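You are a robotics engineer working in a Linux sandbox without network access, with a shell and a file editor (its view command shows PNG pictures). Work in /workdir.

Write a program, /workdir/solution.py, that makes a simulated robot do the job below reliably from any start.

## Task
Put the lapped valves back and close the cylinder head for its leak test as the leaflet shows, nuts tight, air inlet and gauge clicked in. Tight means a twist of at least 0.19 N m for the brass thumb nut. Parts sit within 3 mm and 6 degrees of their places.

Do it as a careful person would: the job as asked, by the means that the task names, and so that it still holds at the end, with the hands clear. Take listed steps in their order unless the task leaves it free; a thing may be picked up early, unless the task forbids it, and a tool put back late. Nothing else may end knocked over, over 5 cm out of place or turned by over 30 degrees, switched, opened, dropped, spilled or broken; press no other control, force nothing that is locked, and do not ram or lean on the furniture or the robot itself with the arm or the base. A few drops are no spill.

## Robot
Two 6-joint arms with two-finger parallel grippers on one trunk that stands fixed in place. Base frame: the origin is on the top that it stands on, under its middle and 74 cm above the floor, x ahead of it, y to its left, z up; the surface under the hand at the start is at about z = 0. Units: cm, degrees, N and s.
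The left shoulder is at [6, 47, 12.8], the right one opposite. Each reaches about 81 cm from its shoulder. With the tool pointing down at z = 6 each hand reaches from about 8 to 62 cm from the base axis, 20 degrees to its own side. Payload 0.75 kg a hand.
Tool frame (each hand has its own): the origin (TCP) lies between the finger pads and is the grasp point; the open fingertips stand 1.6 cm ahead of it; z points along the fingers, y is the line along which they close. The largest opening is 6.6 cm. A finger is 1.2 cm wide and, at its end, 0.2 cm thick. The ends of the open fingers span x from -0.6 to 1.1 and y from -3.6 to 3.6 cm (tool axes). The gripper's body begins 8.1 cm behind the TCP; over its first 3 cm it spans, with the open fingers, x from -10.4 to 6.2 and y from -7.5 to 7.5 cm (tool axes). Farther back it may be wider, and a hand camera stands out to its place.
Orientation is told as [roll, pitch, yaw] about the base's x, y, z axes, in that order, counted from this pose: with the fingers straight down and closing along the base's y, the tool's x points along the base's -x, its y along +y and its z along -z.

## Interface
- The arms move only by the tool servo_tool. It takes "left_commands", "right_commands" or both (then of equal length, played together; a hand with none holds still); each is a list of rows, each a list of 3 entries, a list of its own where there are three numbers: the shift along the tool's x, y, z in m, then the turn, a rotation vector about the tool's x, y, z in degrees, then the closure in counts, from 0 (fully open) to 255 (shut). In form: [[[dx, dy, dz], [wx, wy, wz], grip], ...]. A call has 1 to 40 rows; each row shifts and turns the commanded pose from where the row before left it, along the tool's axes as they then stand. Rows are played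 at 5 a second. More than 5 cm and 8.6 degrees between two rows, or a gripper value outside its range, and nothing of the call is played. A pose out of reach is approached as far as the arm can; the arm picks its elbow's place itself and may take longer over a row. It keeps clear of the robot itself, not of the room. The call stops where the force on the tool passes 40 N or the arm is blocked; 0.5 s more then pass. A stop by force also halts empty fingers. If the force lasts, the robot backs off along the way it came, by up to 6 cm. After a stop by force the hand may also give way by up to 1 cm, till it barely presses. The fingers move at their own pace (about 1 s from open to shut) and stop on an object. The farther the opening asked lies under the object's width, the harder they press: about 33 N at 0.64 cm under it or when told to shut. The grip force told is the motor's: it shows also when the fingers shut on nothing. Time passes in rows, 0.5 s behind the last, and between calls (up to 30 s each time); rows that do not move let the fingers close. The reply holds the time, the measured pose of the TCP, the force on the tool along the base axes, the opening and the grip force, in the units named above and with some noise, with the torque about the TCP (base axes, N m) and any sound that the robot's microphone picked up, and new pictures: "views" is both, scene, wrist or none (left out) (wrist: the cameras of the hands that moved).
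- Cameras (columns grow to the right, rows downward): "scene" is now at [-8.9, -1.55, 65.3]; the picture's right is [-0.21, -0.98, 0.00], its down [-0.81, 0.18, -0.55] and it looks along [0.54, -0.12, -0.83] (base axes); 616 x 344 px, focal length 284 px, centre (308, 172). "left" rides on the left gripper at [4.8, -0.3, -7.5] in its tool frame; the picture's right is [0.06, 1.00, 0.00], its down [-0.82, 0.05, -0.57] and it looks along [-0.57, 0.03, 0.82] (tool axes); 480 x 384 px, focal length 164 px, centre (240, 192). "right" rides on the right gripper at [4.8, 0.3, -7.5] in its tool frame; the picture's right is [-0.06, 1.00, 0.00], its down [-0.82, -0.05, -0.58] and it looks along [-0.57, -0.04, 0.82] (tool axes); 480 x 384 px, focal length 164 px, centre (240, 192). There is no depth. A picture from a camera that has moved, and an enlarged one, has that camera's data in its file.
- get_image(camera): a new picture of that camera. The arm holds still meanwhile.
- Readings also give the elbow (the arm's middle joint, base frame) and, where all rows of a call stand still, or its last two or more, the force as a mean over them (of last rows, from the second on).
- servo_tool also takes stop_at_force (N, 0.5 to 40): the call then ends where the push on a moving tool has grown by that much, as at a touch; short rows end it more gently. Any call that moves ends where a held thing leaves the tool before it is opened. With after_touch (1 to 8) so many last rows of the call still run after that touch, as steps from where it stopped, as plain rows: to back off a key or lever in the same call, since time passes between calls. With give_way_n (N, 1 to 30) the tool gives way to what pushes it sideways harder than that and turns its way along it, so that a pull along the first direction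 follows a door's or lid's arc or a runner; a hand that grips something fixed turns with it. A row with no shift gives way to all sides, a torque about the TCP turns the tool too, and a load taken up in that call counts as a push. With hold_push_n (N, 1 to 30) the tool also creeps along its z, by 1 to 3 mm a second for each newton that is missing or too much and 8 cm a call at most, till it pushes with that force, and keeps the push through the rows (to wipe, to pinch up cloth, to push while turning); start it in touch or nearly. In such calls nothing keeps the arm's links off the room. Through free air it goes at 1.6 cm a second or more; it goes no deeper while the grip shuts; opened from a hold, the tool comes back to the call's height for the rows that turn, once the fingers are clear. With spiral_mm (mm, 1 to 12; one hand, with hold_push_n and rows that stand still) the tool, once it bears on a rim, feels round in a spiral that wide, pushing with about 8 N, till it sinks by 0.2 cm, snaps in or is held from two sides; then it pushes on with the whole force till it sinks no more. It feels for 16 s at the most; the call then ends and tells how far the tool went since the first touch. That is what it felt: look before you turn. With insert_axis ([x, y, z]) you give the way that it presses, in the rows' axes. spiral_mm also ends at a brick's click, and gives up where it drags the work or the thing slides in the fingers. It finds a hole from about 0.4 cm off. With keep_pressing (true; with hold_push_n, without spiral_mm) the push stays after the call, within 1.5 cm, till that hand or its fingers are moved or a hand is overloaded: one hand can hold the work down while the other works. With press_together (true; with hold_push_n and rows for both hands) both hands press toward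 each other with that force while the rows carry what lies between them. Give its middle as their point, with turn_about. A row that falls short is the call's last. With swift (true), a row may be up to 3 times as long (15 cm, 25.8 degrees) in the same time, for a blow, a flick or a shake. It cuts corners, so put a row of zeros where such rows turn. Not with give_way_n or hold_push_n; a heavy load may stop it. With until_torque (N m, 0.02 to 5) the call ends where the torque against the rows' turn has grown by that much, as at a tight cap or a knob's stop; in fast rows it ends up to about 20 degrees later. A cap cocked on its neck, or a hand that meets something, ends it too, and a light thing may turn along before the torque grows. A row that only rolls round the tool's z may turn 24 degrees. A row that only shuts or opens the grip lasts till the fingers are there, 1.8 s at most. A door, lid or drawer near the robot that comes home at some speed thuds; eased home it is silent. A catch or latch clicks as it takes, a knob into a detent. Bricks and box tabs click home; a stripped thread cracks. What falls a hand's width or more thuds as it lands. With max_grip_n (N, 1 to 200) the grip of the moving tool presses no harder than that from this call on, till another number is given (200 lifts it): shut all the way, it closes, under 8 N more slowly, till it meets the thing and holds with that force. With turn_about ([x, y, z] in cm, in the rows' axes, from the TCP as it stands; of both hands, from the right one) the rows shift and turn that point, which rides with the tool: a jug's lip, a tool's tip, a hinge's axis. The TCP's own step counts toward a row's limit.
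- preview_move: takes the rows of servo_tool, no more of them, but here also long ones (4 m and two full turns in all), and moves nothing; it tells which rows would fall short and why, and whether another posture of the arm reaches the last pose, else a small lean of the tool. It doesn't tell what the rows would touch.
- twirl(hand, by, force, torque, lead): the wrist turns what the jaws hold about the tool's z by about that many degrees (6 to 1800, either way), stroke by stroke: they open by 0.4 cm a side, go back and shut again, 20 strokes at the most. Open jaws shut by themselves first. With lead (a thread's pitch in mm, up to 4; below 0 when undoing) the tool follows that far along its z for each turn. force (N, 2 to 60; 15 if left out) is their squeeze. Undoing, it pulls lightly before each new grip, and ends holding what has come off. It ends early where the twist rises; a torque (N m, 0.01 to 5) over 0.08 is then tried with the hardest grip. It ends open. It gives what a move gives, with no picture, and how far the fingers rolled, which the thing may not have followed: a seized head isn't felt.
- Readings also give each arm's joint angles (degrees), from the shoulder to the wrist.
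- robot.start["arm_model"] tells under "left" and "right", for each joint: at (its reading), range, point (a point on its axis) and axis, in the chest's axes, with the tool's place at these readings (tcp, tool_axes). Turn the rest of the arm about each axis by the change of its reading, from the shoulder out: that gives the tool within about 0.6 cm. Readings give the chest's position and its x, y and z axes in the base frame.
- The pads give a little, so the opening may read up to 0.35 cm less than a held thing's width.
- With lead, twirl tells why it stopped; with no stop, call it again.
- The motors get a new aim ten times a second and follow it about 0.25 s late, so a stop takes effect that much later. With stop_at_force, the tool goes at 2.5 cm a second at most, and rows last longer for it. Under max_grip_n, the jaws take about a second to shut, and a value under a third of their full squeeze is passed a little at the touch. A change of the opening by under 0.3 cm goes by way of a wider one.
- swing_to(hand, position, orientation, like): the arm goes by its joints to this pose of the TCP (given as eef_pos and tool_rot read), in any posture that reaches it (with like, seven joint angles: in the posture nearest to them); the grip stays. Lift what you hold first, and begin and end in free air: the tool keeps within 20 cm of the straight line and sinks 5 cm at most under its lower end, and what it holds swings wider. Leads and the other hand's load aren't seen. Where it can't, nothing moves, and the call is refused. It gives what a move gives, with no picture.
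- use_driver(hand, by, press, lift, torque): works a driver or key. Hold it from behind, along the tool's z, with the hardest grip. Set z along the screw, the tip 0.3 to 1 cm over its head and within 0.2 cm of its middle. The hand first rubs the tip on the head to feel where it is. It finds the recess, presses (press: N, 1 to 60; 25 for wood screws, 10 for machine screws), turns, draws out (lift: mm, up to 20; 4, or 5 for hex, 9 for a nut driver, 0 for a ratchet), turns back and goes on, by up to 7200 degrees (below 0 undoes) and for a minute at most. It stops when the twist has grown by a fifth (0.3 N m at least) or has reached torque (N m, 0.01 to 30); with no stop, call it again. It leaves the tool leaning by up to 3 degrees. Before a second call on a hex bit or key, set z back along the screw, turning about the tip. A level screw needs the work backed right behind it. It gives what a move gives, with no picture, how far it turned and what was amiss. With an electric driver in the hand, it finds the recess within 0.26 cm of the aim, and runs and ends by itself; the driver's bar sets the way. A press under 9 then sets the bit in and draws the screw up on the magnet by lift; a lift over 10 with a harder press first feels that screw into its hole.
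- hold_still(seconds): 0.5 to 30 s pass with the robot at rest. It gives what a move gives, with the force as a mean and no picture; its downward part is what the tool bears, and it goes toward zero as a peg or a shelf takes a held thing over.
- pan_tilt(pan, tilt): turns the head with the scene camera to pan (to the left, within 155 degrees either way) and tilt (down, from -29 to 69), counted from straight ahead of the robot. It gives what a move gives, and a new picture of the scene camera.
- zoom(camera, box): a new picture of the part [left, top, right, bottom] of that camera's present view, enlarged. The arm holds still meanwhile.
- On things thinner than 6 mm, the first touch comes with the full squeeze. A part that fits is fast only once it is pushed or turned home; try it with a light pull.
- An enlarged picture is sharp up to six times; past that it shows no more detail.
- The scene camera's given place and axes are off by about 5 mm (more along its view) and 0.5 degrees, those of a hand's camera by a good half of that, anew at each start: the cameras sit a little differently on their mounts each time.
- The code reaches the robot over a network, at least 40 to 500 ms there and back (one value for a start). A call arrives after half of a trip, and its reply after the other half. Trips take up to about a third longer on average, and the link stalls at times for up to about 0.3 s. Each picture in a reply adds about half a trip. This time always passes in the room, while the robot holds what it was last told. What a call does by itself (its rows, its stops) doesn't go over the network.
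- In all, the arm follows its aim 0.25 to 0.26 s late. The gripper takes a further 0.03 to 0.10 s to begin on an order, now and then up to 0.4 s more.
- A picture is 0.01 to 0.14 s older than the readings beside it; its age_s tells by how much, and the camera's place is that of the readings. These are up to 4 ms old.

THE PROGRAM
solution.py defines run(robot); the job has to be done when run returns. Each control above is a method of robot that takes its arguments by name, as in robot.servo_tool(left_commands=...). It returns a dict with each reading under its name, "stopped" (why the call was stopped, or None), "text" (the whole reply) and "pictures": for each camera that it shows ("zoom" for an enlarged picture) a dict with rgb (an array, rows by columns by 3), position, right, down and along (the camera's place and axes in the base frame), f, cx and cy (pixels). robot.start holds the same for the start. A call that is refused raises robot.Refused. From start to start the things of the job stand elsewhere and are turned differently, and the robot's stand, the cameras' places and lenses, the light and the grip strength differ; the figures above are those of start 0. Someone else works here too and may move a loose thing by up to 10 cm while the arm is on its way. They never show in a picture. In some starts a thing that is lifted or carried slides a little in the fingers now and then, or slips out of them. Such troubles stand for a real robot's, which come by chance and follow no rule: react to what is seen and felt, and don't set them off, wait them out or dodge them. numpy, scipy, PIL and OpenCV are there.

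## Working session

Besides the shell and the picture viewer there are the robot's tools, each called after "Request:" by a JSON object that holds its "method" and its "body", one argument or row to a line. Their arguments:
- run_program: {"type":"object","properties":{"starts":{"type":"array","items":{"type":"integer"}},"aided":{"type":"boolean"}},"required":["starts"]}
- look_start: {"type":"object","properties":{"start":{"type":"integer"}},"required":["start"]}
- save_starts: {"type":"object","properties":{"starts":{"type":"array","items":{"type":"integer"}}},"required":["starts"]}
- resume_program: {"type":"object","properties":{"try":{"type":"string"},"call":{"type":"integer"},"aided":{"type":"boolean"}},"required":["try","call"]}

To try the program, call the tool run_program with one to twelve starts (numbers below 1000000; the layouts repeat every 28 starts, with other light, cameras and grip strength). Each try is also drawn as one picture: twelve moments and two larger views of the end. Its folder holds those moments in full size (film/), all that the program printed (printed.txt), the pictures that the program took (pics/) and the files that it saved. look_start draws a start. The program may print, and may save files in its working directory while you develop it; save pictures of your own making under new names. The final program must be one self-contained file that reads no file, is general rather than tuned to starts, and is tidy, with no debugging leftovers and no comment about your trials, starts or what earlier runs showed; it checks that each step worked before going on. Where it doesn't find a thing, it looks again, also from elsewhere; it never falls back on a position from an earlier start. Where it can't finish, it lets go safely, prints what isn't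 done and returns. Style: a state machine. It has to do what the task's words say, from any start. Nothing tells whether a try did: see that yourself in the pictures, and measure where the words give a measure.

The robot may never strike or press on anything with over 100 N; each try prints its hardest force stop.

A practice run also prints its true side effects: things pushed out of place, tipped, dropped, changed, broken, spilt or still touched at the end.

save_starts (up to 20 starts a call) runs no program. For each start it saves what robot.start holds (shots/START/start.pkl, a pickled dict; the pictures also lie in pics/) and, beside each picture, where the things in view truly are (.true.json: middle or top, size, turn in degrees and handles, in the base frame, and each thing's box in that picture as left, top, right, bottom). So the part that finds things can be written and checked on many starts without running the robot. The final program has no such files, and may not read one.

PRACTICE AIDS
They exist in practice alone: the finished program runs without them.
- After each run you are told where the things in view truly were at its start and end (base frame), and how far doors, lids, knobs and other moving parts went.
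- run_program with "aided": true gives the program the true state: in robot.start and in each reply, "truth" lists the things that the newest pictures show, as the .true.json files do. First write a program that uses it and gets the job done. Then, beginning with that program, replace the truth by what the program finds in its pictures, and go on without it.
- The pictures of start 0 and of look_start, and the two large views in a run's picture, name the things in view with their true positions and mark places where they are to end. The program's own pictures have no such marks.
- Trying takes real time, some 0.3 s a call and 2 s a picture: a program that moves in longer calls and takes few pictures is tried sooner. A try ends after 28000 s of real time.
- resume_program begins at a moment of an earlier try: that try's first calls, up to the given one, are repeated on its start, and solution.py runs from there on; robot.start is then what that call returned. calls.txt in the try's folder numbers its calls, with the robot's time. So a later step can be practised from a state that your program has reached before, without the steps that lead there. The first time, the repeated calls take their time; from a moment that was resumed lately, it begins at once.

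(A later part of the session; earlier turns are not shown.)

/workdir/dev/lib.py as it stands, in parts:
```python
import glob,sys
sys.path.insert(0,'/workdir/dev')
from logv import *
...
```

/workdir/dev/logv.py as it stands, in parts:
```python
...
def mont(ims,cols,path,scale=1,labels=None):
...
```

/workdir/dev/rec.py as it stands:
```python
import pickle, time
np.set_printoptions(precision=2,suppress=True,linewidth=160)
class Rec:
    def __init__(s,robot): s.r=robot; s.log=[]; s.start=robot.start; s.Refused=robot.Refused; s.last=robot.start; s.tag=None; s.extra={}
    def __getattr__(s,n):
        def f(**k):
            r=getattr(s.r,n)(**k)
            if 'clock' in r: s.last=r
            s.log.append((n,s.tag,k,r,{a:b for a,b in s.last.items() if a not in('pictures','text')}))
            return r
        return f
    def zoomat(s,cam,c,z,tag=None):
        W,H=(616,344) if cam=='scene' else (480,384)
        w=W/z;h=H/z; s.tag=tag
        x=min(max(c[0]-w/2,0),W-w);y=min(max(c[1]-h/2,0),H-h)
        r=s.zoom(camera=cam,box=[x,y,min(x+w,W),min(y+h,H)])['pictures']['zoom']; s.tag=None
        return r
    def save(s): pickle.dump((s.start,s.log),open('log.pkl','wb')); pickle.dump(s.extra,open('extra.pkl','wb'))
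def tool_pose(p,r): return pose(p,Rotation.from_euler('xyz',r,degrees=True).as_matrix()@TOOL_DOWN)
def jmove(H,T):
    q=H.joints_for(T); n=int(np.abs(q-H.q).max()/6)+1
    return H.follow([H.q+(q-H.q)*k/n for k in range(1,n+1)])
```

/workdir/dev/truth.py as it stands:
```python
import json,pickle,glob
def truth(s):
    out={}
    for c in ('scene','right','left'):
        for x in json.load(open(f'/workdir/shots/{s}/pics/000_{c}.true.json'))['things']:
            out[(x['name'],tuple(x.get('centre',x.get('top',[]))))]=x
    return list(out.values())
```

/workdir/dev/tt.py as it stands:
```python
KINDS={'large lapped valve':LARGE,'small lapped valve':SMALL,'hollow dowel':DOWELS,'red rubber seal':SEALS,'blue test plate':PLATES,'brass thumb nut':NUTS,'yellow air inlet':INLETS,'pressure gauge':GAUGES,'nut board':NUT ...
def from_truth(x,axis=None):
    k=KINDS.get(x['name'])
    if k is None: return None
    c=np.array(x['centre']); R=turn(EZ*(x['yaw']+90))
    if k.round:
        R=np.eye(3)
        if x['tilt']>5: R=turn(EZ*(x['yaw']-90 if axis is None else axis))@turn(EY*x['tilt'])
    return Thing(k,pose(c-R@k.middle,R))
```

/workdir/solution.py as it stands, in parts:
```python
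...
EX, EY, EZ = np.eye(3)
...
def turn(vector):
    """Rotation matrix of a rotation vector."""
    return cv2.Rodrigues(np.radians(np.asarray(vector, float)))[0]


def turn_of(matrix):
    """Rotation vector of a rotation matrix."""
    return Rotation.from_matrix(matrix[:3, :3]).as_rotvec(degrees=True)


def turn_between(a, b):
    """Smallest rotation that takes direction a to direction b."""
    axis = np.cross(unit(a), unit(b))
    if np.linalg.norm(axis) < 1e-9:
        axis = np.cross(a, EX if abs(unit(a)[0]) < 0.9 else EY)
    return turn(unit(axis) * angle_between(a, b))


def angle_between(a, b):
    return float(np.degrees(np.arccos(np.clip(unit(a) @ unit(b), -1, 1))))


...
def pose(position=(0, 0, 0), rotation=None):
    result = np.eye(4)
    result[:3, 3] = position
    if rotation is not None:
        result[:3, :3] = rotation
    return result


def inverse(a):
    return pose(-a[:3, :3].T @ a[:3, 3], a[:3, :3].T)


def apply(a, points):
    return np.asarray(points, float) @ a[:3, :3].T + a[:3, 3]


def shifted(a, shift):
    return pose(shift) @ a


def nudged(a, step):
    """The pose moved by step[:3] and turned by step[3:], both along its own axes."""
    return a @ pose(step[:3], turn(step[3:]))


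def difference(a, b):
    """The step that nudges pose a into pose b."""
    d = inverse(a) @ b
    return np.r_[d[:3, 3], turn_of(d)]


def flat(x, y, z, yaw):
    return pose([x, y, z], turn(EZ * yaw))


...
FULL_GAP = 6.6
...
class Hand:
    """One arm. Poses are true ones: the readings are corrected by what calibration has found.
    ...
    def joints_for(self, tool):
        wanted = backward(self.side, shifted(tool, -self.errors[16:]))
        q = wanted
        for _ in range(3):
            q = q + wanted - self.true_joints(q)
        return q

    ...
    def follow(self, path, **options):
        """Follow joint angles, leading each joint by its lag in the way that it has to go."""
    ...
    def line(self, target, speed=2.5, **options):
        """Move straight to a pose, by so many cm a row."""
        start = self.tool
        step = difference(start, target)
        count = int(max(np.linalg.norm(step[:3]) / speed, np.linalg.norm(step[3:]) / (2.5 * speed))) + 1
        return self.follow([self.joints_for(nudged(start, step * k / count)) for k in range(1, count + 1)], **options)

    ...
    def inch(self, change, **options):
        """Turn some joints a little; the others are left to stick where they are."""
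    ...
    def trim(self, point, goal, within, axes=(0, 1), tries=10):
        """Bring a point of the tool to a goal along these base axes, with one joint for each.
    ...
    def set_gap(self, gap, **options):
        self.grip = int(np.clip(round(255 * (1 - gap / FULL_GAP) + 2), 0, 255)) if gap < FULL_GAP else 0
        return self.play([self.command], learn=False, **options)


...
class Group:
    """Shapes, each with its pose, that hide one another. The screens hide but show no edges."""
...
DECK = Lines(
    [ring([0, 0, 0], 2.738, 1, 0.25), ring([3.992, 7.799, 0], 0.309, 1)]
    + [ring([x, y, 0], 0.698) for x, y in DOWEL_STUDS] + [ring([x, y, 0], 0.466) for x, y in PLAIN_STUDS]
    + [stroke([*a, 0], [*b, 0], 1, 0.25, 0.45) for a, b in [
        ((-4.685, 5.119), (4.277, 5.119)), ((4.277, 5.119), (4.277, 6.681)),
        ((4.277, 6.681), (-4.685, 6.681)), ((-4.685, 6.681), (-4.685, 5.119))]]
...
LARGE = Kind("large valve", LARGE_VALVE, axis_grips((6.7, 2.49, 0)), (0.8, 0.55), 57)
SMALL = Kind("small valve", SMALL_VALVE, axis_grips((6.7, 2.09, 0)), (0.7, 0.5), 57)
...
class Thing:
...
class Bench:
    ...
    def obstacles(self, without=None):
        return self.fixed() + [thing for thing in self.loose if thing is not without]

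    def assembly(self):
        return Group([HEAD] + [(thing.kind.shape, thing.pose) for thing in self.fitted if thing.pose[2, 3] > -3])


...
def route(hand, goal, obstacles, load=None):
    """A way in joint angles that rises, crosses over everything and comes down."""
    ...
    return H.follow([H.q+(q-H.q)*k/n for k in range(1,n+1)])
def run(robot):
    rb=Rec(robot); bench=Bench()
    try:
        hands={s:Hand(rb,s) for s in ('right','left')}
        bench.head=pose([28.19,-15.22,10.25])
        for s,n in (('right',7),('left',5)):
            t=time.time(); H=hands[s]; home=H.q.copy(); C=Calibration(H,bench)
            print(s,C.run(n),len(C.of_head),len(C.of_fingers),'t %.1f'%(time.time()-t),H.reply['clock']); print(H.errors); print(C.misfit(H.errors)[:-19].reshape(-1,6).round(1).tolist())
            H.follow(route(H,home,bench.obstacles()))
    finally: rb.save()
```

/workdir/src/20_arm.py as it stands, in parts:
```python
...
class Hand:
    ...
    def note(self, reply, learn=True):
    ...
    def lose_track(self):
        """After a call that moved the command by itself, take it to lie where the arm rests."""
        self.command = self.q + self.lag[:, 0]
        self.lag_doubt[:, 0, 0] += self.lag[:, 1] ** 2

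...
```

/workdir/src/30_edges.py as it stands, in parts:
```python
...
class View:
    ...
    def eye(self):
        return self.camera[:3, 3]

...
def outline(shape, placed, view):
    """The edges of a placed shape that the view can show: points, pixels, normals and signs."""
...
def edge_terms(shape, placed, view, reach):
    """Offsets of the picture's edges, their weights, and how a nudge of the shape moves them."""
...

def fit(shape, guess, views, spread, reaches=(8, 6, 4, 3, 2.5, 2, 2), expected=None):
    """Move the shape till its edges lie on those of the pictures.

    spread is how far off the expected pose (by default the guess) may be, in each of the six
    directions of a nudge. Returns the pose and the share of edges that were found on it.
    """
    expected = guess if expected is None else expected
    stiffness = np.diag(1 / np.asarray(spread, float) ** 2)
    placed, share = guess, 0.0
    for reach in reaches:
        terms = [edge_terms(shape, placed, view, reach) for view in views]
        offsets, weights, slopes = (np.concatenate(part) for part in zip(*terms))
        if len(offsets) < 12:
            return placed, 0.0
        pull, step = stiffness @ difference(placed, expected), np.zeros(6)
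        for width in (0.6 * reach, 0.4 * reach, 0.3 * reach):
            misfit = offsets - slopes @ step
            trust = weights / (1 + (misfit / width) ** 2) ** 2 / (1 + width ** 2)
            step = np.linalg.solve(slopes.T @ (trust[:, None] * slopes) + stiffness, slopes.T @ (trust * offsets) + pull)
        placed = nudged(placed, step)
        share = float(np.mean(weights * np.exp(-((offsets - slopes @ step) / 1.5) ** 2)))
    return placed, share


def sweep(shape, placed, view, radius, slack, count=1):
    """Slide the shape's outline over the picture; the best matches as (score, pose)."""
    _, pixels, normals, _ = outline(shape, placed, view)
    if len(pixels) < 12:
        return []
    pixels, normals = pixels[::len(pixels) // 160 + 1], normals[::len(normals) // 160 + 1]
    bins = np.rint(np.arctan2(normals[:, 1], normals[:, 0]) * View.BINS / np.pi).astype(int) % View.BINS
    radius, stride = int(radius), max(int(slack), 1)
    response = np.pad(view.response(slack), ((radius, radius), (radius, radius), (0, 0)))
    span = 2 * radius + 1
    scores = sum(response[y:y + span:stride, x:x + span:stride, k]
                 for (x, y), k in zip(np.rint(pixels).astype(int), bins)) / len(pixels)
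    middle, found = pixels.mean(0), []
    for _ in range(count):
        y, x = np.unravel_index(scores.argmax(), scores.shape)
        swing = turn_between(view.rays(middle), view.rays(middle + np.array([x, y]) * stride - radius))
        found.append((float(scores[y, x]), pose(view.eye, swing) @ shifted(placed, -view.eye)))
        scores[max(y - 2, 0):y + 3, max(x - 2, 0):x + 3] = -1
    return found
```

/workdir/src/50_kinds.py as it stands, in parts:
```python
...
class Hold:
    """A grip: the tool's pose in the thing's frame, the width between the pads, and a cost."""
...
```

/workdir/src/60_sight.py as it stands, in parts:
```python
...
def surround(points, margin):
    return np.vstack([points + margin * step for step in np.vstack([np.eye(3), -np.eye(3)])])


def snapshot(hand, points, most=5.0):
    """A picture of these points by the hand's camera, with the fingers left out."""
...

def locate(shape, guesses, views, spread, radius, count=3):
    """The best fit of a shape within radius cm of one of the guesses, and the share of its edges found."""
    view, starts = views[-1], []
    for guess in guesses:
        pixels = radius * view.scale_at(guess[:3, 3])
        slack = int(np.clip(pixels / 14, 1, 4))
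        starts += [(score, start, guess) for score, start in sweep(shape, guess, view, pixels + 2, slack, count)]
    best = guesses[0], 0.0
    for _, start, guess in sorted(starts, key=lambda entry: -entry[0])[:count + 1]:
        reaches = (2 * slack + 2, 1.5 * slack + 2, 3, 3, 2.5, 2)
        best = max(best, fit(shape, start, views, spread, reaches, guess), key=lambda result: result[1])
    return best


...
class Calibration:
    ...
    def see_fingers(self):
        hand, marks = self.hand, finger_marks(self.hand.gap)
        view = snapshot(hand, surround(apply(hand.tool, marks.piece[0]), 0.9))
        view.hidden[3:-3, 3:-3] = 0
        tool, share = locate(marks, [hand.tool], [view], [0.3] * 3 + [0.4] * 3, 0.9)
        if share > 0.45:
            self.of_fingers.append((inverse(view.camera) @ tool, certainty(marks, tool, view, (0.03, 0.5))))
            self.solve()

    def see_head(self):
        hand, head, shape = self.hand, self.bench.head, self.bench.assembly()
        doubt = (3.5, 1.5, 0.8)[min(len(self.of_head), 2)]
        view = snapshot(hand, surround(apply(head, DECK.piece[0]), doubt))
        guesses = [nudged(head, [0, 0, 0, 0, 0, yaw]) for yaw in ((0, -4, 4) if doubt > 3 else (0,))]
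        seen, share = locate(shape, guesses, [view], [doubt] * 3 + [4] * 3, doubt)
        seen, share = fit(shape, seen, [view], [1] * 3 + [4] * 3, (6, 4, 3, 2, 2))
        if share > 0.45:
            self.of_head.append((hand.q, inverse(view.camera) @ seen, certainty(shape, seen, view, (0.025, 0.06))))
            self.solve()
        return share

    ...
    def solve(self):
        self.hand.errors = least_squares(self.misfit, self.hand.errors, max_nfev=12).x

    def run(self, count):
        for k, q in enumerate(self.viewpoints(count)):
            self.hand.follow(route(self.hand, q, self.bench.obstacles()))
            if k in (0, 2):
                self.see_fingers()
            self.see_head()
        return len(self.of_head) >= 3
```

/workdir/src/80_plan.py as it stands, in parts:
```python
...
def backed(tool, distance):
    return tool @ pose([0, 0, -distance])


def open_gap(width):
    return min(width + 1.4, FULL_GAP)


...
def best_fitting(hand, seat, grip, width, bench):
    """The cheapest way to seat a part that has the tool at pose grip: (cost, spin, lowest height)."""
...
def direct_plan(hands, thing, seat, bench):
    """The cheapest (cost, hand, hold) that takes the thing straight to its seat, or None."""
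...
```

```bash
cd /workdir; python3 - <<'EOF'
import re
p='src/30_edges.py'; s=open(p).read()
old=s[s.index('def fit(shape'):s.index('def sweep(')]
new='''def leeway(shift, twist, frame=None):
    """Stiffness that holds a pose within these spreads along and about the axes of a frame on it."""
    frame = pose() if frame is None else frame
    into = frame[:3, :3].T
    lever = into @ np.radians(np.cross(np.eye(3), frame[:3, 3])).T
    scaled = np.block([[into, lever], [np.zeros((3, 3)), into]])
    scaled /= np.r_[np.broadcast_to(shift, 3), np.broadcast_to(twist, 3)][:, None]
    return scaled.T @ scaled


def fit(shape, guess, views, stiffness, reaches=(8, 6, 4, 3, 2.5, 2, 2), expected=None):
    """Move the shape till its edges lie on those of the pictures.

    The stiffness ties it to the expected pose (by default the guess). Returns the pose and the
    share of edges that were found on it.
    """
    expected = guess if expected is None else expected
    placed, share = guess, 0.0
    for reach in reaches:
        terms = [edge_terms(shape, placed, view, reach) for view in views]
        offsets, weights, slopes = (np.concatenate(part) for part in zip(*terms))
        if len(offsets) < 12:
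            return placed, 0.0
        pull, step = stiffness @ difference(placed, expected), np.zeros(6)
        independent = min(1.0, 25 * len(views) / len(offsets))
        for width in (0.6 * reach, 0.4 * reach, 0.3 * reach):
            misfit = offsets - slopes @ step
            trust = independent * weights / (1 + (misfit / width) ** 2) ** 2 / (0.3 + 0.5 * width ** 2)
            step = np.linalg.solve(slopes.T @ (trust[:, None] * slopes) + stiffness, slopes.T @ (trust * offsets) + pull)
        placed = nudged(placed, step)
        share = float(np.mean(weights * np.exp(-((offsets - slopes @ step) / 1.5) ** 2)))
    return placed, share


'''
s=s.replace(old,new); open(p,'w').write(s)
p='src/60_sight.py'; s=open(p).read()
s=s.replace("def locate(shape, guesses, views, spread, radius, count=3):","def locate(shape, guesses, views, stiffness, radius, count=3):")
s=s.replace("fit(shape, start, views, spread, reaches, guess)","fit(shape, start, views, stiffness, reaches, guess)")
s=s.replace("[0.3] * 3 + [0.4] * 3","leeway(0.3, 0.4)").replace("[doubt] * 3 + [4] * 3","leeway(doubt, 4)").replace("[1] * 3 + [4] * 3","leeway(1, 4)")
open(p,'w').write(s)
EOF
cat > dev/e5.py <<'EOF'
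ER={'right':[-0.46,0.17,-0.83,1.61,-1.67,-3.49,0.03,-0.25,0.3,-0.08,0.08,0.18,0.17,-0.26,0.22,0.25,-0.79,-0.08,-0.11],
    'left':[-0.41,-0.08,0.32,1.45,2.21,-2.17,0.02,0.13,0.11,-0.01,0.31,0.04,-0.33,0.08,0.14,0.02,0.89,-0.19,0.11]}
DRAW=[]
def show(tag,view,items):
    m=(255*(view.rgb/255.)**0.8).astype(np.uint8)
    m[view.hidden>0]=(m[view.hidden>0]*0.8+np.array([0,0,30])).astype(np.uint8)
    cols=[(0,255,0),(255,0,255),(0,255,255),(255,255,0),(255,0,0)]
    for k,(shape,T) in enumerate(items):
        for u in outline(shape,T,view)[1]:
            cv2.circle(m,tuple(int(v) for v in np.rint(u*16)),10,cols[k%5],-1,cv2.LINE_AA,4)
    cv2.imwrite('d%03d_%s.jpg'%(len(DRAW),tag),m[...,::-1],[cv2.IMWRITE_JPEG_QUALITY,88]); DRAW.append(tag)
def resting(thing,slide,lift=0.15,tip=1.5,swing=8):
    return leeway((slide,slide,lift),(tip,tip,swing),pose(thing.kind.middle,thing.pose[:3,:3].T))
def take(hand,thing,hold,bench):
    kind=thing.kind; tool=thing.pose@hold.tool
    hand.grip=0
    hand.follow(route(hand,hand.joints_for(backed(tool,LOOK_BACK)),bench.obstacles()))
    v1=snapshot(hand,surround(apply(thing.pose,kind.corners),1.5))
    T,sh=locate(kind.shape,[thing.pose],[v1],resting(thing,1.5),1.5)
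    print(' look',T[:3,3]-thing.pose[:3,3],turn_of(T@inverse(thing.pose)),'%.2f'%sh); show('look',v1,[(kind.shape,T)])
    tool=T@hold.tool
    hand.grip=int(255*(1-open_gap(hold.width)/FULL_GAP))
    hand.line(backed(tool,2.0))
    v2=snapshot(hand,surround(apply(T,kind.corners),0.7))
    T2,sh=locate(kind.shape,[T],[v1,v2],resting(thing,1.5),0.3)
    print(' look2',T2[:3,3]-T[:3,3],turn_of(T2@inverse(T)),'%.2f'%sh); show('look2',v2,[(kind.shape,T2)])
    tool=T2@hold.tool
    hand.line(tool,1.2)
    c=apply(inverse(hold.tool),hold.centre)
    print(' at',apply(hand.tool,c)-apply(tool,c),difference(hand.tool,tool)[3:])
    e=hand.trim(c,apply(tool,c),0.15,(0,1,2),3)
    print(' trimmed %.2f'%e,hand.reply['clock'])
    hand.set_gap(0)
    load=Thing(kind,inverse(hand.tool)@T2)
    load.pose=shifted(load.pose,-EY*apply(load.pose,hold.centre)[1])
    print(' gap %.2f of %.2f'%(hand.gap,hold.width),hand.reply[hand.side+'_grip_force'],hand.force)
    bench.loose.remove(thing)
    return load
def see_load(hand,load,hold,tag='held'):
    kind=load.kind; guess=hand.tool@load.pose
    v=snapshot(hand,surround(apply(guess,kind.corners),0.8)); guess=hand.tool@load.pose
    frame=pose(hold.centre,load.pose[:3,:3].T)
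    loose=kind in (LARGE,SMALL)
    K=leeway((0.3,0.1,0.2),(6,12,6) if loose else (1,4,1),frame)
    guesses=[guess]+([guess@frame@pose(rotation=turn(np.array(w)))@inverse(frame) for w in ((0,8,0),(0,-8,0),(5,0,5),(-5,0,-5))] if loose else [])
    T,sh=locate(kind.shape,guesses,[v],K,0.5)
    new=inverse(hand.tool)@T
    print(' %s'%tag,apply(new,hold.centre)-apply(load.pose,hold.centre),turn_of(new@inverse(load.pose)),'%.2f'%sh,'gap',hand.gap); show(tag,v,[(kind.shape,T)])
    load.pose=new
def see_site(hand,bench,load):
    v=snapshot(hand,surround(apply(bench.head,DECK.piece[0]),0.5))
    shape=Group([bench.assembly()],[(load.kind.shape,inverse(bench.head)@hand.tool@load.pose)] if load else [])
    T,sh=locate(shape,[bench.head],[v],leeway(0.2,0.4),0.4,2)
    print(' site',difference(bench.head,T),'%.2f'%sh,len(outline(shape,T,v)[0])); show('site',v,[(shape,T)])
    return T
def aligned(hand,load,target):
    if load.kind.round:
        now=hand.tool@load.pose
        target=pose(target[:3,3],turn_between(now[:3,2],target[:3,2])@now[:3,:3])
    return target@inverse(load.pose)
def state(hand,load,target,tag):
    now=hand.tool@load.pose
    print('  %s'%tag,apply(inverse(target),now[:3,3]),'tilt %.1f'%angle_between(now[:3,2],target[:3,2]),'F',hand.force,'gap',hand.gap,hand.reply['stopped'],hand.reply.get('sound'),hand.reply['clock'])
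def line_up(hand,load,hold,seat,bench):
    cost,spin,lowest=best_fitting(hand,seat,inverse(load.pose),hold.width,bench)
    tool=bench.head@seat.pose@flat(0,0,seat.hover+0.8,spin)@inverse(load.pose)
    hand.follow(route(hand,hand.joints_for(tool),bench.obstacles(),load))
    see_load(hand,load,hold)
    site=see_site(hand,bench,load); target=site@seat.pose
    hand.line(aligned(hand,load,shifted(target,EZ*seat.hover)))
    state(hand,load,target,'hover')
    foot=load.pose[:3,3]; sl=hand.slopes(foot)[:,1]
    goal=target[:3,3]+EZ*seat.entry+sl/sl[2]*(apply(hand.tool,foot)[2]-target[2,3]-seat.entry)
    hand.trim(foot,goal,0.05)
    state(hand,load,target,'trim')
    return target,lowest
def sink(hand,load,target,height):
    foot=load.pose[:3,3]; sl=hand.slopes(foot)[2,1]
    hand.inch(np.eye(6)[1]*(target[2,3]+height-apply(hand.tool,foot)[2])/sl)
def tell(rb,names):
    r=rb.get_image(camera='scene')
    for x in r.get('truth',[]):
        if any(n in x['name'] for n in names) and x.get('centre',[0,0,0])[2]>4: print('  TRUTH',x['name'],x.get('centre'),x.get('tilt'),x.get('yaw'))
def let_go(hand,load,hold,bench):
    hand.set_gap(min(hold.width+0.7,FULL_GAP))
    hand.line(shifted(backed(hand.tool,2.5),EZ*1.5))
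def put(hand,load,hold,seat,bench):
    target,lowest=line_up(hand,load,hold,seat,bench)
    sink(hand,load,target,seat.entry-0.6); state(hand,load,target,'sunk')
    hand.line(aligned(hand,load,shifted(target,EZ*lowest)),0.6); state(hand,load,target,'down to %.2f'%lowest)
    see_load(hand,load,hold,'low')
    let_go(hand,load,hold,bench)
    bench.fitted.append(Thing(seat.kind,seat.pose))
    see_site(hand,bench,None)
def setup(robot):
    rb=Rec(robot); bench=Bench(); hands={s:Hand(rb,s) for s in ('right','left')}
    for s in hands: hands[s].errors[:]=ER[s]
    bench.head=pose([28.19,-15.22,10.25])
    bench.loose=[t for t in map(from_truth,TRUTH0) if t]
    return rb,bench,hands
EOF
python3 - <<'EOF'
import sys; sys.path.insert(0,'/workdir/dev')
from truth import truth
t=[{k:x[k] for k in('name','centre','yaw','tilt')} for x in truth(0)]
s=open('/workdir/dev/e5.py').read()
open('/workdir/dev/sk.py','w').write('TRUTH0='+repr(t)+'\n'+open('/workdir/dev/tt.py').read()+s)
open('/workdir/dev/e5.py','w').write('''def run(robot):
    rb,bench,hands=setup(robot)
    try:
        for seat in SEATS[:4]:
            th=next(t for t in bench.loose if t.kind is seat.kind)
            cost,hand,hold=direct_plan([hands['right']],th,seat,bench); print(seat.name,hold.style,hand.reply['clock'])
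            load=take(hand,th,hold,bench)
            put(hand,load,hold,seat,bench)
        hand.follow(route(hand,np.array([0,-20,90,0,100,0.]),bench.obstacles()))
        tell(rb,['valve','dowel'])
    finally: rb.save()
''')
EOF
cat > dev/x.sh <<'EOF'
#!/bin/bash
# build an experiment: src + recorder + given files
cd /workdir; (for f in src/*.py; do cat $f; echo; echo; done; cat dev/rec.py; cat "$@") > solution.py; python3 -m py_compile solution.py
EOF
dev/x.sh dev/sk.py dev/e5.py
```

```text
(no output)
```

Request:
{"method": "run_program", "body": {
  "starts": [0],
  "aided": true
}}

```text
start 0: the program ran to its end; ended at 127 s after 89 calls; force stops 0; side effects: none; picture: runs/013_start0/film.png
truly, at the start (base frame, cm): large lapped valve middle [8.8, -13.3, 0.7], turned -26.0 degrees; small lapped valve middle [13.6, -4.0, 0.6], turned -72.0 degrees; hollow dowel middle [14.8, -15.7, 1.0], turned 46.0 degrees; hollow dowel middle [31.6, -24.6, 1.0], turned 115.0 degrees; red rubber seal middle [37.5, 8.8, 1.4], turned -70.0 degrees; blue test plate middle [44.9, -36.4, 1.4], turned 127.0 degrees; brass thumb nut middle [7.1, -30.8, 1.6], turned -78.0 degrees; brass thumb nut middle [13.3, -36.4, 1.6], turned 76.0 degrees; brass thumb nut middle [49.3, -14.9, 1.6], turned -113.0 degrees; brass thumb nut middle [39.7, -21.3, 1.6], turned -100.0 degrees; yellow air inlet middle [37.0, -26.7, 2.2], turned 5.0 degrees; pressure gauge middle [19.7, -21.6, 2.5], turned 121.0 degrees; long reflector middle [36.5, 39.4, 1.0], turned -90.0 degrees; nut board middle [27.3, -34.6, 0.9], turned -90.0 degrees; orange indicator bulb middle [30.5, 27.0, 2.9], turned -90.0 degrees; black lamp surround middle [46.5, 46.0, 0.7], turned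 -90.0 degrees
truly, at the end (base frame, cm): large lapped valve middle [29.7, -14.9, 6.0], turned -142.0 degrees; small lapped valve middle [27.1, -14.9, 6.0], turned 101.0 degrees; hollow dowel middle [7.6, -20.1, 1.0], turned -53.0 degrees; hollow dowel middle [31.6, -11.9, 10.5], turned -80.0 degrees; red rubber seal middle [37.5, 8.8, 1.4], turned -70.0 degrees; blue test plate middle [44.9, -36.4, 1.4], turned 127.0 degrees; brass thumb nut middle [7.1, -30.8, 1.6], turned -78.0 degrees; brass thumb nut middle [13.3, -36.4, 1.6], turned 76.0 degrees; brass thumb nut middle [49.3, -14.9, 1.6], turned -113.0 degrees; brass thumb nut middle [39.7, -21.3, 1.6], turned -100.0 degrees; yellow air inlet middle [37.0, -26.7, 2.2], turned 5.0 degrees; pressure gauge middle [19.7, -21.6, 2.5], turned 121.0 degrees; white roller middle [32.3, -48.6, 1.6], turned -180.0 degrees; white roller middle [32.3, -53.0, 1.6], turned -180.0 degrees; long reflector middle [36.5, 39.4, 1.0], turned -90.0 degrees; worn brown roller middle [41.3, -48.6, 1.6], turned -180.0 degrees
[ 0.02 -0.06  0.1 ] 0.60
 at [ 0.1 -0.1  0.1] [-0.13 -0.03  0.05]
 trimmed 0.12 43.9
 gap 1.94 of 2.09 32.7 [ 2.8 12.8  0.3]
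 held [-0.11 -0.    0.02] [ 0.22 -0.21  1.61] 0.76 gap 1.94
 site [-0.03  0.01 -0.   -0.04 -0.08 -0.  ] 0.93 50
  hover [ 0.07 -0.15  7.53] tilt 0.3 F [0.3 1.6 4.1] gap 1.94 None None 59.3
  trim [0.01 0.23 7.75] tilt 0.6 F [1.  4.9 0.8] gap 1.94 None None 64.7
  sunk [ 0.05 -0.35  4.13] tilt 6.0 F [ 0.7 -0.6  5.9] gap 1.94 None None 65.5
  down to 3.21 [ 0.04 -0.21  2.97] tilt 0.3 F [-1.4  2.2  3.1] gap 1.94 None None 67.0
 low [ 0.03 -0.    0.  ] [0.25 0.97 1.92] 0.52 gap 1.94
 site [-0.06  0.01 -0.03 -0.03 -0.19 -0.07] 0.81 154
dowel 1 ((np.float64(0.0), np.float64(0.0), np.float64(1.55)), np.float64(-7.5), 0.45) 69.2
 look [-0.03 -0.03 -0.08] [-0.12 -0.21  0.  ] 0.50
 look2 [ 0.02  0.01 -0.03] [ 0.02 -0.    0.  ] 0.53
 at [-0.03 -0.12  0.05] [-0.19  0.2   0.42]
 trimmed 0.13 80.1
 gap 1.06 of 1.20 32.9 [-0.8 -1.8  4.7]
 held [-0.16 -0.01  0.16] [ 0.13  0.32 -0.02] 0.57 gap 1.06
 site [-0.02  0.   -0.   -0.04 -0.19 -0.01] 0.81 244
  hover [0.07 0.25 3.96] tilt 0.5 F [ 6.7 11.4  1.4] gap 1.06 None None 86.4
  trim [-0.02 -0.01  3.97] tilt 0.3 F [ 3.5  4.4 -1.6] gap 1.06 None None 89.5
  sunk [-0.08  0.1   3.38] tilt 1.1 F [-3.5 -4.9  9.9] gap 1.06 None None 90.4
  down to 0.81 [-0.68  0.49  1.33] tilt 0.6 F [-4.9 -0.7 16.7] gap 1.11 None None 92.0
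 low [-0.44 -0.01 -0.11] [-0.04  0.27  0.01] 0.12 gap 1.11
 site [-0.03  0.02 -0.01 -0.02 -0.08  0.03] 0.59 334
dowel 2 ((np.float64(0.0), np.float64(0.0), np.float64(1.55)), np.float64(15.0), 0.45) 94.1
 look [ 0.03 -0.03 -0.25] [ 0.48 -0.42 -0.  ] 0.85
 look2 [ 0.   -0.03  0.08] [-0.51  0.08 -0.  ] 0.56
 at [-0.07  0.17  0.01] [ 0.24 -0.27  0.11]
 trimmed 0.13 104.9
 gap 1.07 of 1.20 33.9 [0.2 0.7 3.9]
 held [-0.01 -0.01 -0.02] [-0.05 -0.03 -0.01] 0.42 gap 1.07
 site [-0.01  0.   -0.02 -0.04 -0.07  0.01] 0.59 395
  hover [0.04 0.18 3.87] tilt 0.2 F [ 9.5 15.1  2.8] gap 1.07 None None 115.2
  trim [0.05 0.01 3.82] tilt 0.4 F [4.4 8.5 0.1] gap 1.07 None None 117.5
  sunk [ 0.07 -0.01  2.54] tilt 1.7 F [1.  2.4 4.7] gap 1.07 None None 118.3
  down to 0.54 [0.12 0.03 0.12] tilt 0.3 F [12.  17.1  0.1] gap 1.07 None None 119.6
 low [-0.45  0.07 -0.06] [-0.46 -1.67 -0.13] 0.30 gap 1.07
 site [-0.02  0.03 -0.01 -0.03 -0.07 -0.01] 0.56 467
  TRUTH large lapped valve [29.7, -14.9, 6.0] 0 -142.0
  TRUTH small lapped valve [27.1, -14.9, 6.0] 0 101.0
  TRUTH hollow dowel [31.6, -11.9, 10.5] 0 -80.0
```

```bash
cd /workdir; head -22 runs/013_start0/printed.txt; cat > dev/dm.py <<'EOF'
import sys,glob
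sys.path.insert(0,'/workdir/dev')
from logv import *
run=glob.glob('/workdir/runs/'+sys.argv[1]+'*')[0]
fs=sorted(glob.glob(run+'/d[0-9]*.jpg'))
sel=sys.argv[2] if len(sys.argv)>2 else ':'
if ':' in sel: fs=eval('fs[%s]'%sel)
else: fs=[fs[int(k)] for k in sel.split(',')]
cols=int(sys.argv[3]) if len(sys.argv)>3 else 4
sc=float(sys.argv[4]) if len(sys.argv)>4 else 0.8
mont([Image.open(f) for f in fs],cols,'/workdir/v/a.png',sc,[f.split('/')[-1] for f in fs])
print(len(fs),Image.open(fs[0]).size)
EOF
python3 dev/dm.py 013 0:12
```

```text
large valve ((np.float64(0.0), np.float64(0.0), np.float64(6.7)), np.float64(67.5), 0.55) 0.0
 look [ 0.1  -0.2  -0.06] [-0.52  0.24 -1.67] 0.64
 look2 [ 0.01  0.02 -0.01] [-0.09  0.05  0.01] 0.62
 at [ 0.07 -0.05 -0.12] [-0.14  0.21 -0.05]
 trimmed 0.15 12.4
 gap 2.34 of 2.49 32.8 [-0.3 -0.8  4.4]
 held [-0.07 -0.    0.02] [-0.13 -0.32 -0.31] 0.81 gap 2.34
 site [ 0.02 -0.01  0.02 -0.05 -0.01  0.11] 0.84 99
  hover [0.14 0.07 7.62] tilt 0.3 F [1.4 1.1 4.9] gap 2.34 None None 22.0
  trim [0.24 0.08 7.44] tilt 0.3 F [ 0.8 -0.7  4.1] gap 2.34 None None 22.8
  sunk [-0.   -0.    3.69] tilt 5.9 F [-1.  -2.1  3.2] gap 2.34 None None 23.5
  down to 2.33 [0.05 0.09 2.42] tilt 0.2 F [11.3  5.  -5.6] gap 2.34 None None 24.9
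 low [ 0.02  0.   -0.04] [-0.13 -1.02 -0.32] 0.56 gap 2.34
 site [ 0.03 -0.    0.04 -0.06 -0.06  0.09] 0.85 263
small valve ((np.float64(0.0), np.float64(0.0), np.float64(6.7)), np.float64(82.5), 0.7) 27.1
 look [-0.07 -0.18 -0.03] [ 0.05 -0.18 -1.5 ] 0.64
 look2 [-0.    0.03 -0.  ] [ 0.02 -0.06  0.1 ] 0.60
 at [ 0.1 -0.1  0.1] [-0.13 -0.03  0.05]
 trimmed 0.12 43.9
 gap 1.94 of 2.09 32.7 [ 2.8 12.8  0.3]
 held [-0.11 -0.    0.02] [ 0.22 -0.21  1.61] 0.76 gap 1.94
 site [-0.03  0.01 -0.   -0.04 -0.08 -0.  ] 0.93 50
12 (480, 384)
```

View /workdir/v/a.png

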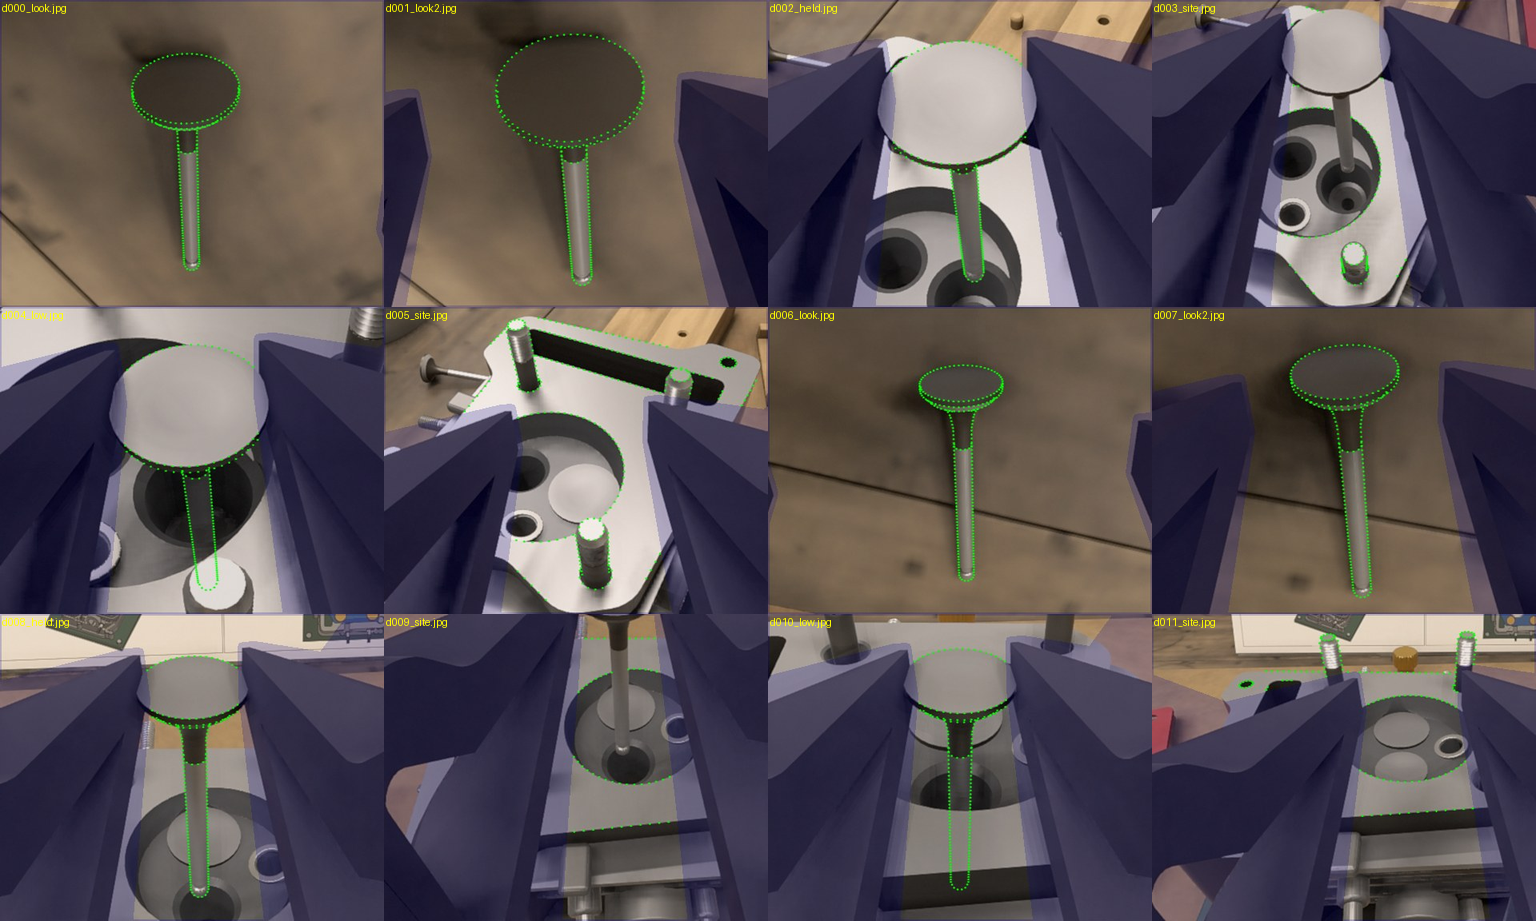

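```bash
cd /workdir; python3 dev/dm.py 013 12:24
```

```text
12 (480, 384)
```

View /workdir/v/a.png

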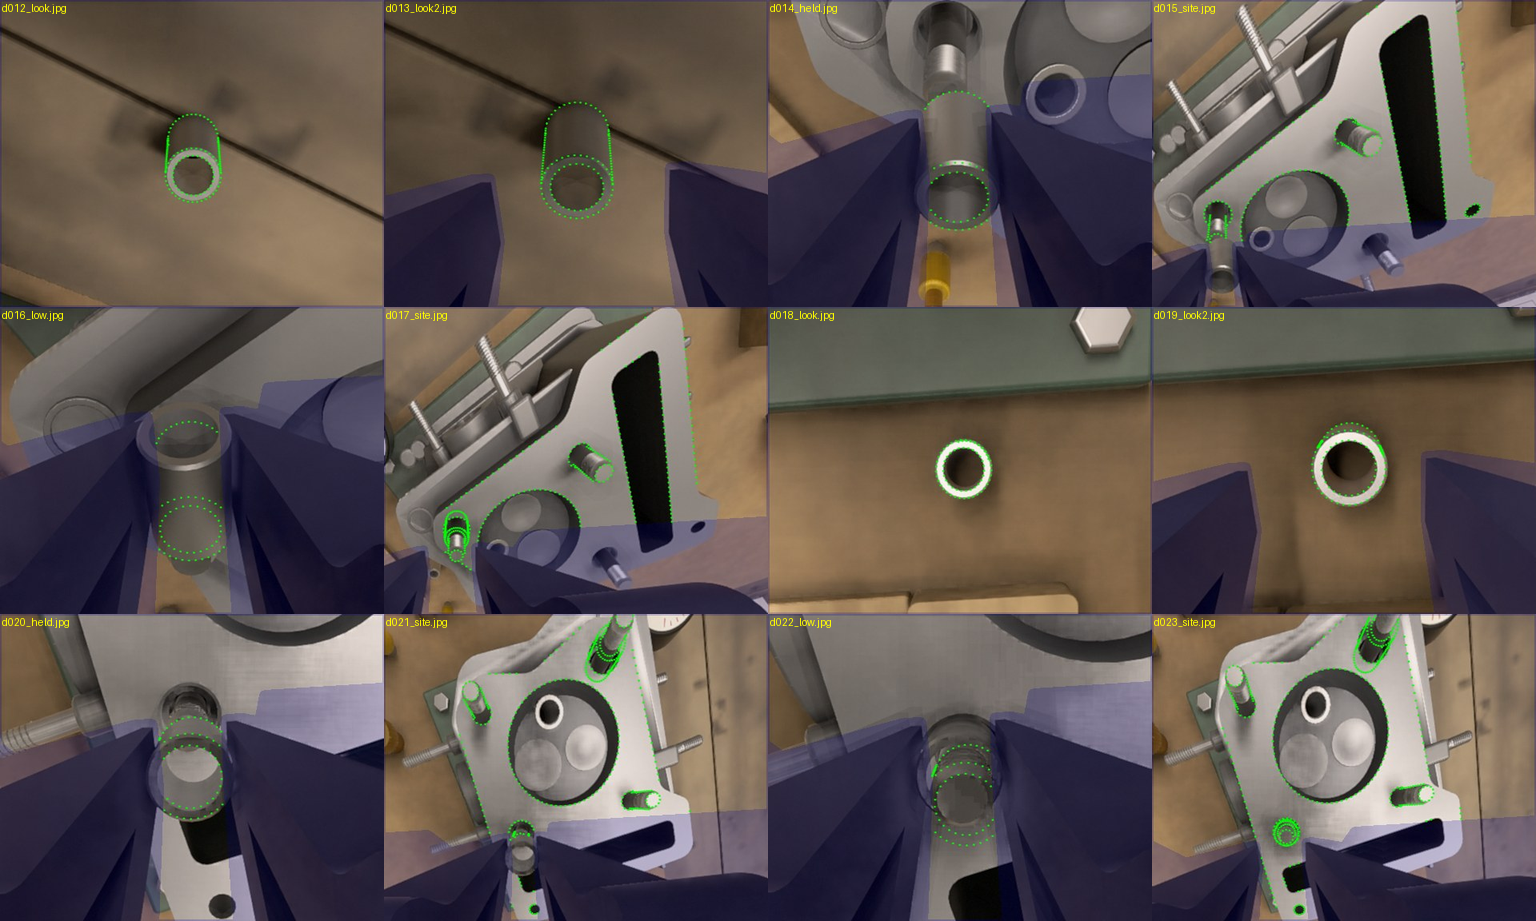

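```bash
cd /workdir; cat >> dev/sk.py <<'EOF'
def still(hand,n=3,**k):
    r=hand.robot.servo_tool(**{hand.side+'_commands':[[[0,0,0],[0,0,0],hand.grip]]*n},**k)
    hand.note(r,False); hand.lose_track(); return r
def said(r): return [l for l in r['text'].split('\n') if not any(l.startswith(a) for a in ('left','right_','right ','chest','head','clock'))]
EOF
cat > dev/e6.py <<'EOF'
def run(robot):
    rb,bench,hands=setup(robot)
    try:
        seat=SEATS[2]
        th=next(t for t in bench.loose if t.kind is seat.kind)
        hand=hands['right']; hold=Hold(np.array([0,0,1.45]),90+60,0,0.55,1.2,0)
        load=take(hand,th,hold,bench); p0=load.pose.copy()
        target,lowest=line_up(hand,load,hold,seat,bench); load.pose=p0
        for off in [(0,0),(0.25,0),(0,0.25),(-0.25,0),(0,-0.25),(0.3,0.3)]:
            hand.line(aligned(hand,load,shifted(target,[off[0],off[1],seat.hover])))
            state(hand,load,target,'start %s'%(off,))
            r=still(hand,hold_push_n=6,spiral_mm=4,insert_axis=(hand.tool[:3,:3].T@-EZ).tolist())
            state(hand,load,target,'end'); print('   ',said(r))
            hand.line(shifted(hand.tool,EZ*(target[2,3]+seat.hover+0.3-apply(hand.tool,load.pose[:3,3])[2])),1.0)
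        see_load(hand,load,hold)
    finally: rb.save()
EOF
dev/x.sh dev/sk.py dev/e6.py
```

```text
(no output)
```

Request:
{"method": "run_program", "body": {
  "starts": [0]
}}

```text
start 0: the program ran to its end; ended at 97 s after 36 calls; force stops 0; side effects: lt dowel0 is still touched; picture: runs/014_start0/film.png
truly, at the start (base frame, cm): large lapped valve middle [8.8, -13.3, 0.7], turned -26.0 degrees; small lapped valve middle [13.6, -4.0, 0.6], turned -72.0 degrees; hollow dowel middle [14.8, -15.7, 1.0], turned 46.0 degrees; hollow dowel middle [31.6, -24.6, 1.0], turned 115.0 degrees; red rubber seal middle [37.5, 8.8, 1.4], turned -70.0 degrees; blue test plate middle [44.9, -36.4, 1.4], turned 127.0 degrees; brass thumb nut middle [7.1, -30.8, 1.6], turned -78.0 degrees; brass thumb nut middle [13.3, -36.4, 1.6], turned 76.0 degrees; brass thumb nut middle [49.3, -14.9, 1.6], turned -113.0 degrees; brass thumb nut middle [39.7, -21.3, 1.6], turned -100.0 degrees; yellow air inlet middle [37.0, -26.7, 2.2], turned 5.0 degrees; pressure gauge middle [19.7, -21.6, 2.5], turned 121.0 degrees; long reflector middle [36.5, 39.4, 1.0], turned -90.0 degrees; nut board middle [27.3, -34.6, 0.9], turned -90.0 degrees; orange indicator bulb middle [30.5, 27.0, 2.9], turned -90.0 degrees; black lamp surround middle [46.5, 46.0, 0.7], turned -90.0 degrees
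truly, at the end (base frame, cm): large lapped valve middle [8.8, -13.3, 0.7], turned -26.0 degrees; small lapped valve middle [13.6, -4.0, 0.6], turned -72.0 degrees; hollow dowel middle [25.6, -18.3, 15.0], turned 45.0 degrees; hollow dowel middle [31.6, -24.6, 1.0], turned 115.0 degrees; red rubber seal middle [37.5, 8.8, 1.4], turned -70.0 degrees; blue test plate middle [44.9, -36.4, 1.4], turned 127.0 degrees; brass thumb nut middle [7.1, -30.8, 1.6], turned -78.0 degrees; brass thumb nut middle [13.3, -36.4, 1.6], turned 76.0 degrees; brass thumb nut middle [49.3, -14.9, 1.6], turned -113.0 degrees; brass thumb nut middle [39.7, -21.3, 1.6], turned -100.0 degrees; yellow air inlet middle [37.0, -26.7, 2.2], turned 5.0 degrees; pressure gauge middle [19.7, -21.6, 2.5], turned 121.0 degrees; nut board middle [27.3, -34.6, 0.9], turned -90.0 degrees; valve block middle [24.8, 6.5, 1.6], turned -90.0 degrees; seal rest middle [37.7, 7.8, 0.6], turned -70.0 degrees; long reflector middle [36.5, 39.4, 1.0], turned -90.0 degrees
ed one']
  start (0.25, 0) [0.22 0.12 3.91] tilt 0.1 F [-6.7 -8.5 -3.3] gap 1.08 None None 37.1
  end [0.29 0.45 2.56] tilt 0.5 F [0.9 3.  3.7] gap 1.08 stopped in row 3 (right hand): it sank and bears again, or is held from two sides; the commanded pose is now the measured one None 46.8
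    ['the right tool went since the first touch: [-0.12, 0.06, -0.79]', 'stopped in row 3 (right hand): it sank and bears again, or is held from two sides; the commanded pose is now the measured one']
  start (0, 0.25) [-0.05  0.3   4.07] tilt 0.1 F [ 5.9 10.7  1.8] gap 1.08 None None 48.5
  end [0.01 1.46 1.46] tilt 2.0 F [0.5 0.7 0.6] gap 1.08 stopped in row 3 (right hand): it sank and bears again, or is held from two sides; the commanded pose is now the measured one None 62.1
    ['the right tool went since the first touch: [0.02, 1.19, -1.83]', 'stopped in row 3 (right hand): it sank and bears again, or is held from two sides; the commanded pose is now the measured one']
  start (-0.25, 0) [-0.17 -0.07  4.06] tilt 0.3 F [ 6.2 10.3  0.6] gap 1.08 None None 64.0
  end [-0.43 -0.75  1.73] tilt 0.1 F [-1.3 -0.9 -0.2] gap 1.08 stopped in row 3 (right hand): it sank and bears again, or is held from two sides; the commanded pose is now the measured one None 69.5
    ['the right tool went since the first touch: [-0.08, -0.26, -0.64]', 'stopped in row 3 (right hand): it sank and bears again, or is held from two sides; the commanded pose is now the measured one']
  start (0, -0.25) [ 0.05 -0.01  3.96] tilt 0.1 F [-6.  -8.  -3.6] gap 1.08 None None 71.5
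  end [ 0.14  0.12 -0.08] tilt 1.6 F [2.1 3.  3. ] gap 1.08 stopped in row 3 (right hand): it sank and bears again, or is held from two sides; the commanded pose is now the measured one None 85.3
    ['the right tool went since the first touch: [-0.24, -0.41, -2.69]', 'stopped in row 3 (right hand): it sank and bears again, or is held from two sides; the commanded pose is now the measured one']
  start (0.3, 0.3) [0.31 0.32 3.97] tilt 0.3 F [-6.5 -7.7 -4.7] gap 1.08 None None 87.6
  end [0.11 0.09 1.11] tilt 0.9 F [ 0.8  1.2 -1.1] gap 1.08 stopped in row 3 (right hand): it sank and bears again, or is held from two sides; the commanded pose is now the measured one None 95.7
    ['the right tool went since the first touch: [-0.41, -0.44, -1.98]', 'stopped in row 3 (right hand): it sank and bears again, or is held from two sides; the commanded pose is now the measured one']
 held [-0.18 -0.01 -0.16] [-0.03 -0.91  0.  ] 0.38 gap 1.08
```

```bash
cd /workdir; cat runs/014*/printed.txt | head -24 | cut -c1-420
```

```text
 look [-0.07 -0.06 -0.02] [-0.11  0.47 -0.  ] 0.43
 look2 [ 0.01  0.   -0.09] [-0.47  0.07  0.  ] 0.47
 at [-0.11 -0.14 -0.15] [-0.03  0.14  0.14]
 trimmed 0.14 7.9
 gap 1.08 of 1.20 33.0 [ 2.5  8.4 -0.1]
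 held [-0.12 -0.01  0.1 ] [ 0.33 -1.36 -0.  ] 0.35 gap 1.08
 site [ 0.01 -0.01  0.02 -0.08 -0.05 -0.03] 0.85 109
  hover [-0.09  0.2   4.08] tilt 0.4 F [-5.6 -8.9 -4.2] gap 1.08 None None 13.4
  trim [-0.02  0.01  4.09] tilt 0.5 F [-3.9 -6.  -2.6] gap 1.08 None None 17.2
  start (0, 0) [-0.08 -0.01  3.99] tilt 0.3 F [ 7.8 10.9  1.1] gap 1.08 None None 18.0
  end [0.14 0.15 0.04] tilt 1.1 F [2.4 3.5 3.9] gap 1.08 stopped in row 3 (right hand): it sank and bears again, or is held from two sides; the commanded pose is now the measured one None 34.8
    ['the right tool went since the first touch: [0.1, 0.16, -0.16]', 'stopped in row 3 (right hand): it sank and bears again, or is held from two sides; the commanded pose is now the measured one']
  start (0.25, 0) [0.22 0.12 3.91] tilt 0.1 F [-6.7 -8.5 -3.3] gap 1.08 None None 37.1
  end [0.29 0.45 2.56] tilt 0.5 F [0.9 3.  3.7] gap 1.08 stopped in row 3 (right hand): it sank and bears again, or is held from two sides; the commanded pose is now the measured one None 46.8
    ['the right tool went since the first touch: [-0.12, 0.06, -0.79]', 'stopped in row 3 (right hand): it sank and bears again, or is held from two sides; the commanded pose is now the measured one']
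  start (0, 0.25) [-0.05  0.3   4.07] tilt 0.1 F [ 5.9 10.7  1.8] gap 1.08 None None 48.5
  end [0.01 1.46 1.46] tilt 2.0 F [0.5 0.7 0.6] gap 1.08 stopped in row 3 (right hand): it sank and bears again, or is held from two sides; the commanded pose is now the measured one None 62.1
    ['the right tool went since the first touch: [0.02, 1.19, -1.83]', 'stopped in row 3 (right hand): it sank and bears again, or is held from two sides; the commanded pose is now the measured one']
  start (-0.25, 0) [-0.17 -0.07  4.06] tilt 0.3 F [ 6.2 10.3  0.6] gap 1.08 None None 64.0
  end [-0.43 -0.75  1.73] tilt 0.1 F [-1.3 -0.9 -0.2] gap 1.08 stopped in row 3 (right hand): it sank and bears again, or is held from two sides; the commanded pose is now the measured one None 69.5
    ['the right tool went since the first touch: [-0.08, -0.26, -0.64]', 'stopped in row 3 (right hand): it sank and bears again, or is held from two sides; the commanded pose is now the measured one']
  start (0, -0.25) [ 0.05 -0.01  3.96] tilt 0.1 F [-6.  -8.  -3.6] gap 1.08 None None 71.5
  end [ 0.14  0.12 -0.08] tilt 1.6 F [2.1 3.  3. ] gap 1.08 stopped in row 3 (right hand): it sank and bears again, or is held from two sides; the commanded pose is now the measured one None 85.3
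    ['the right tool went since the first touch: [-0.24, -0.41, -2.69]', 'stopped in row 3 (right hand): it sank and bears again, or is held from two sides; the commanded pose is now the measured one']
```

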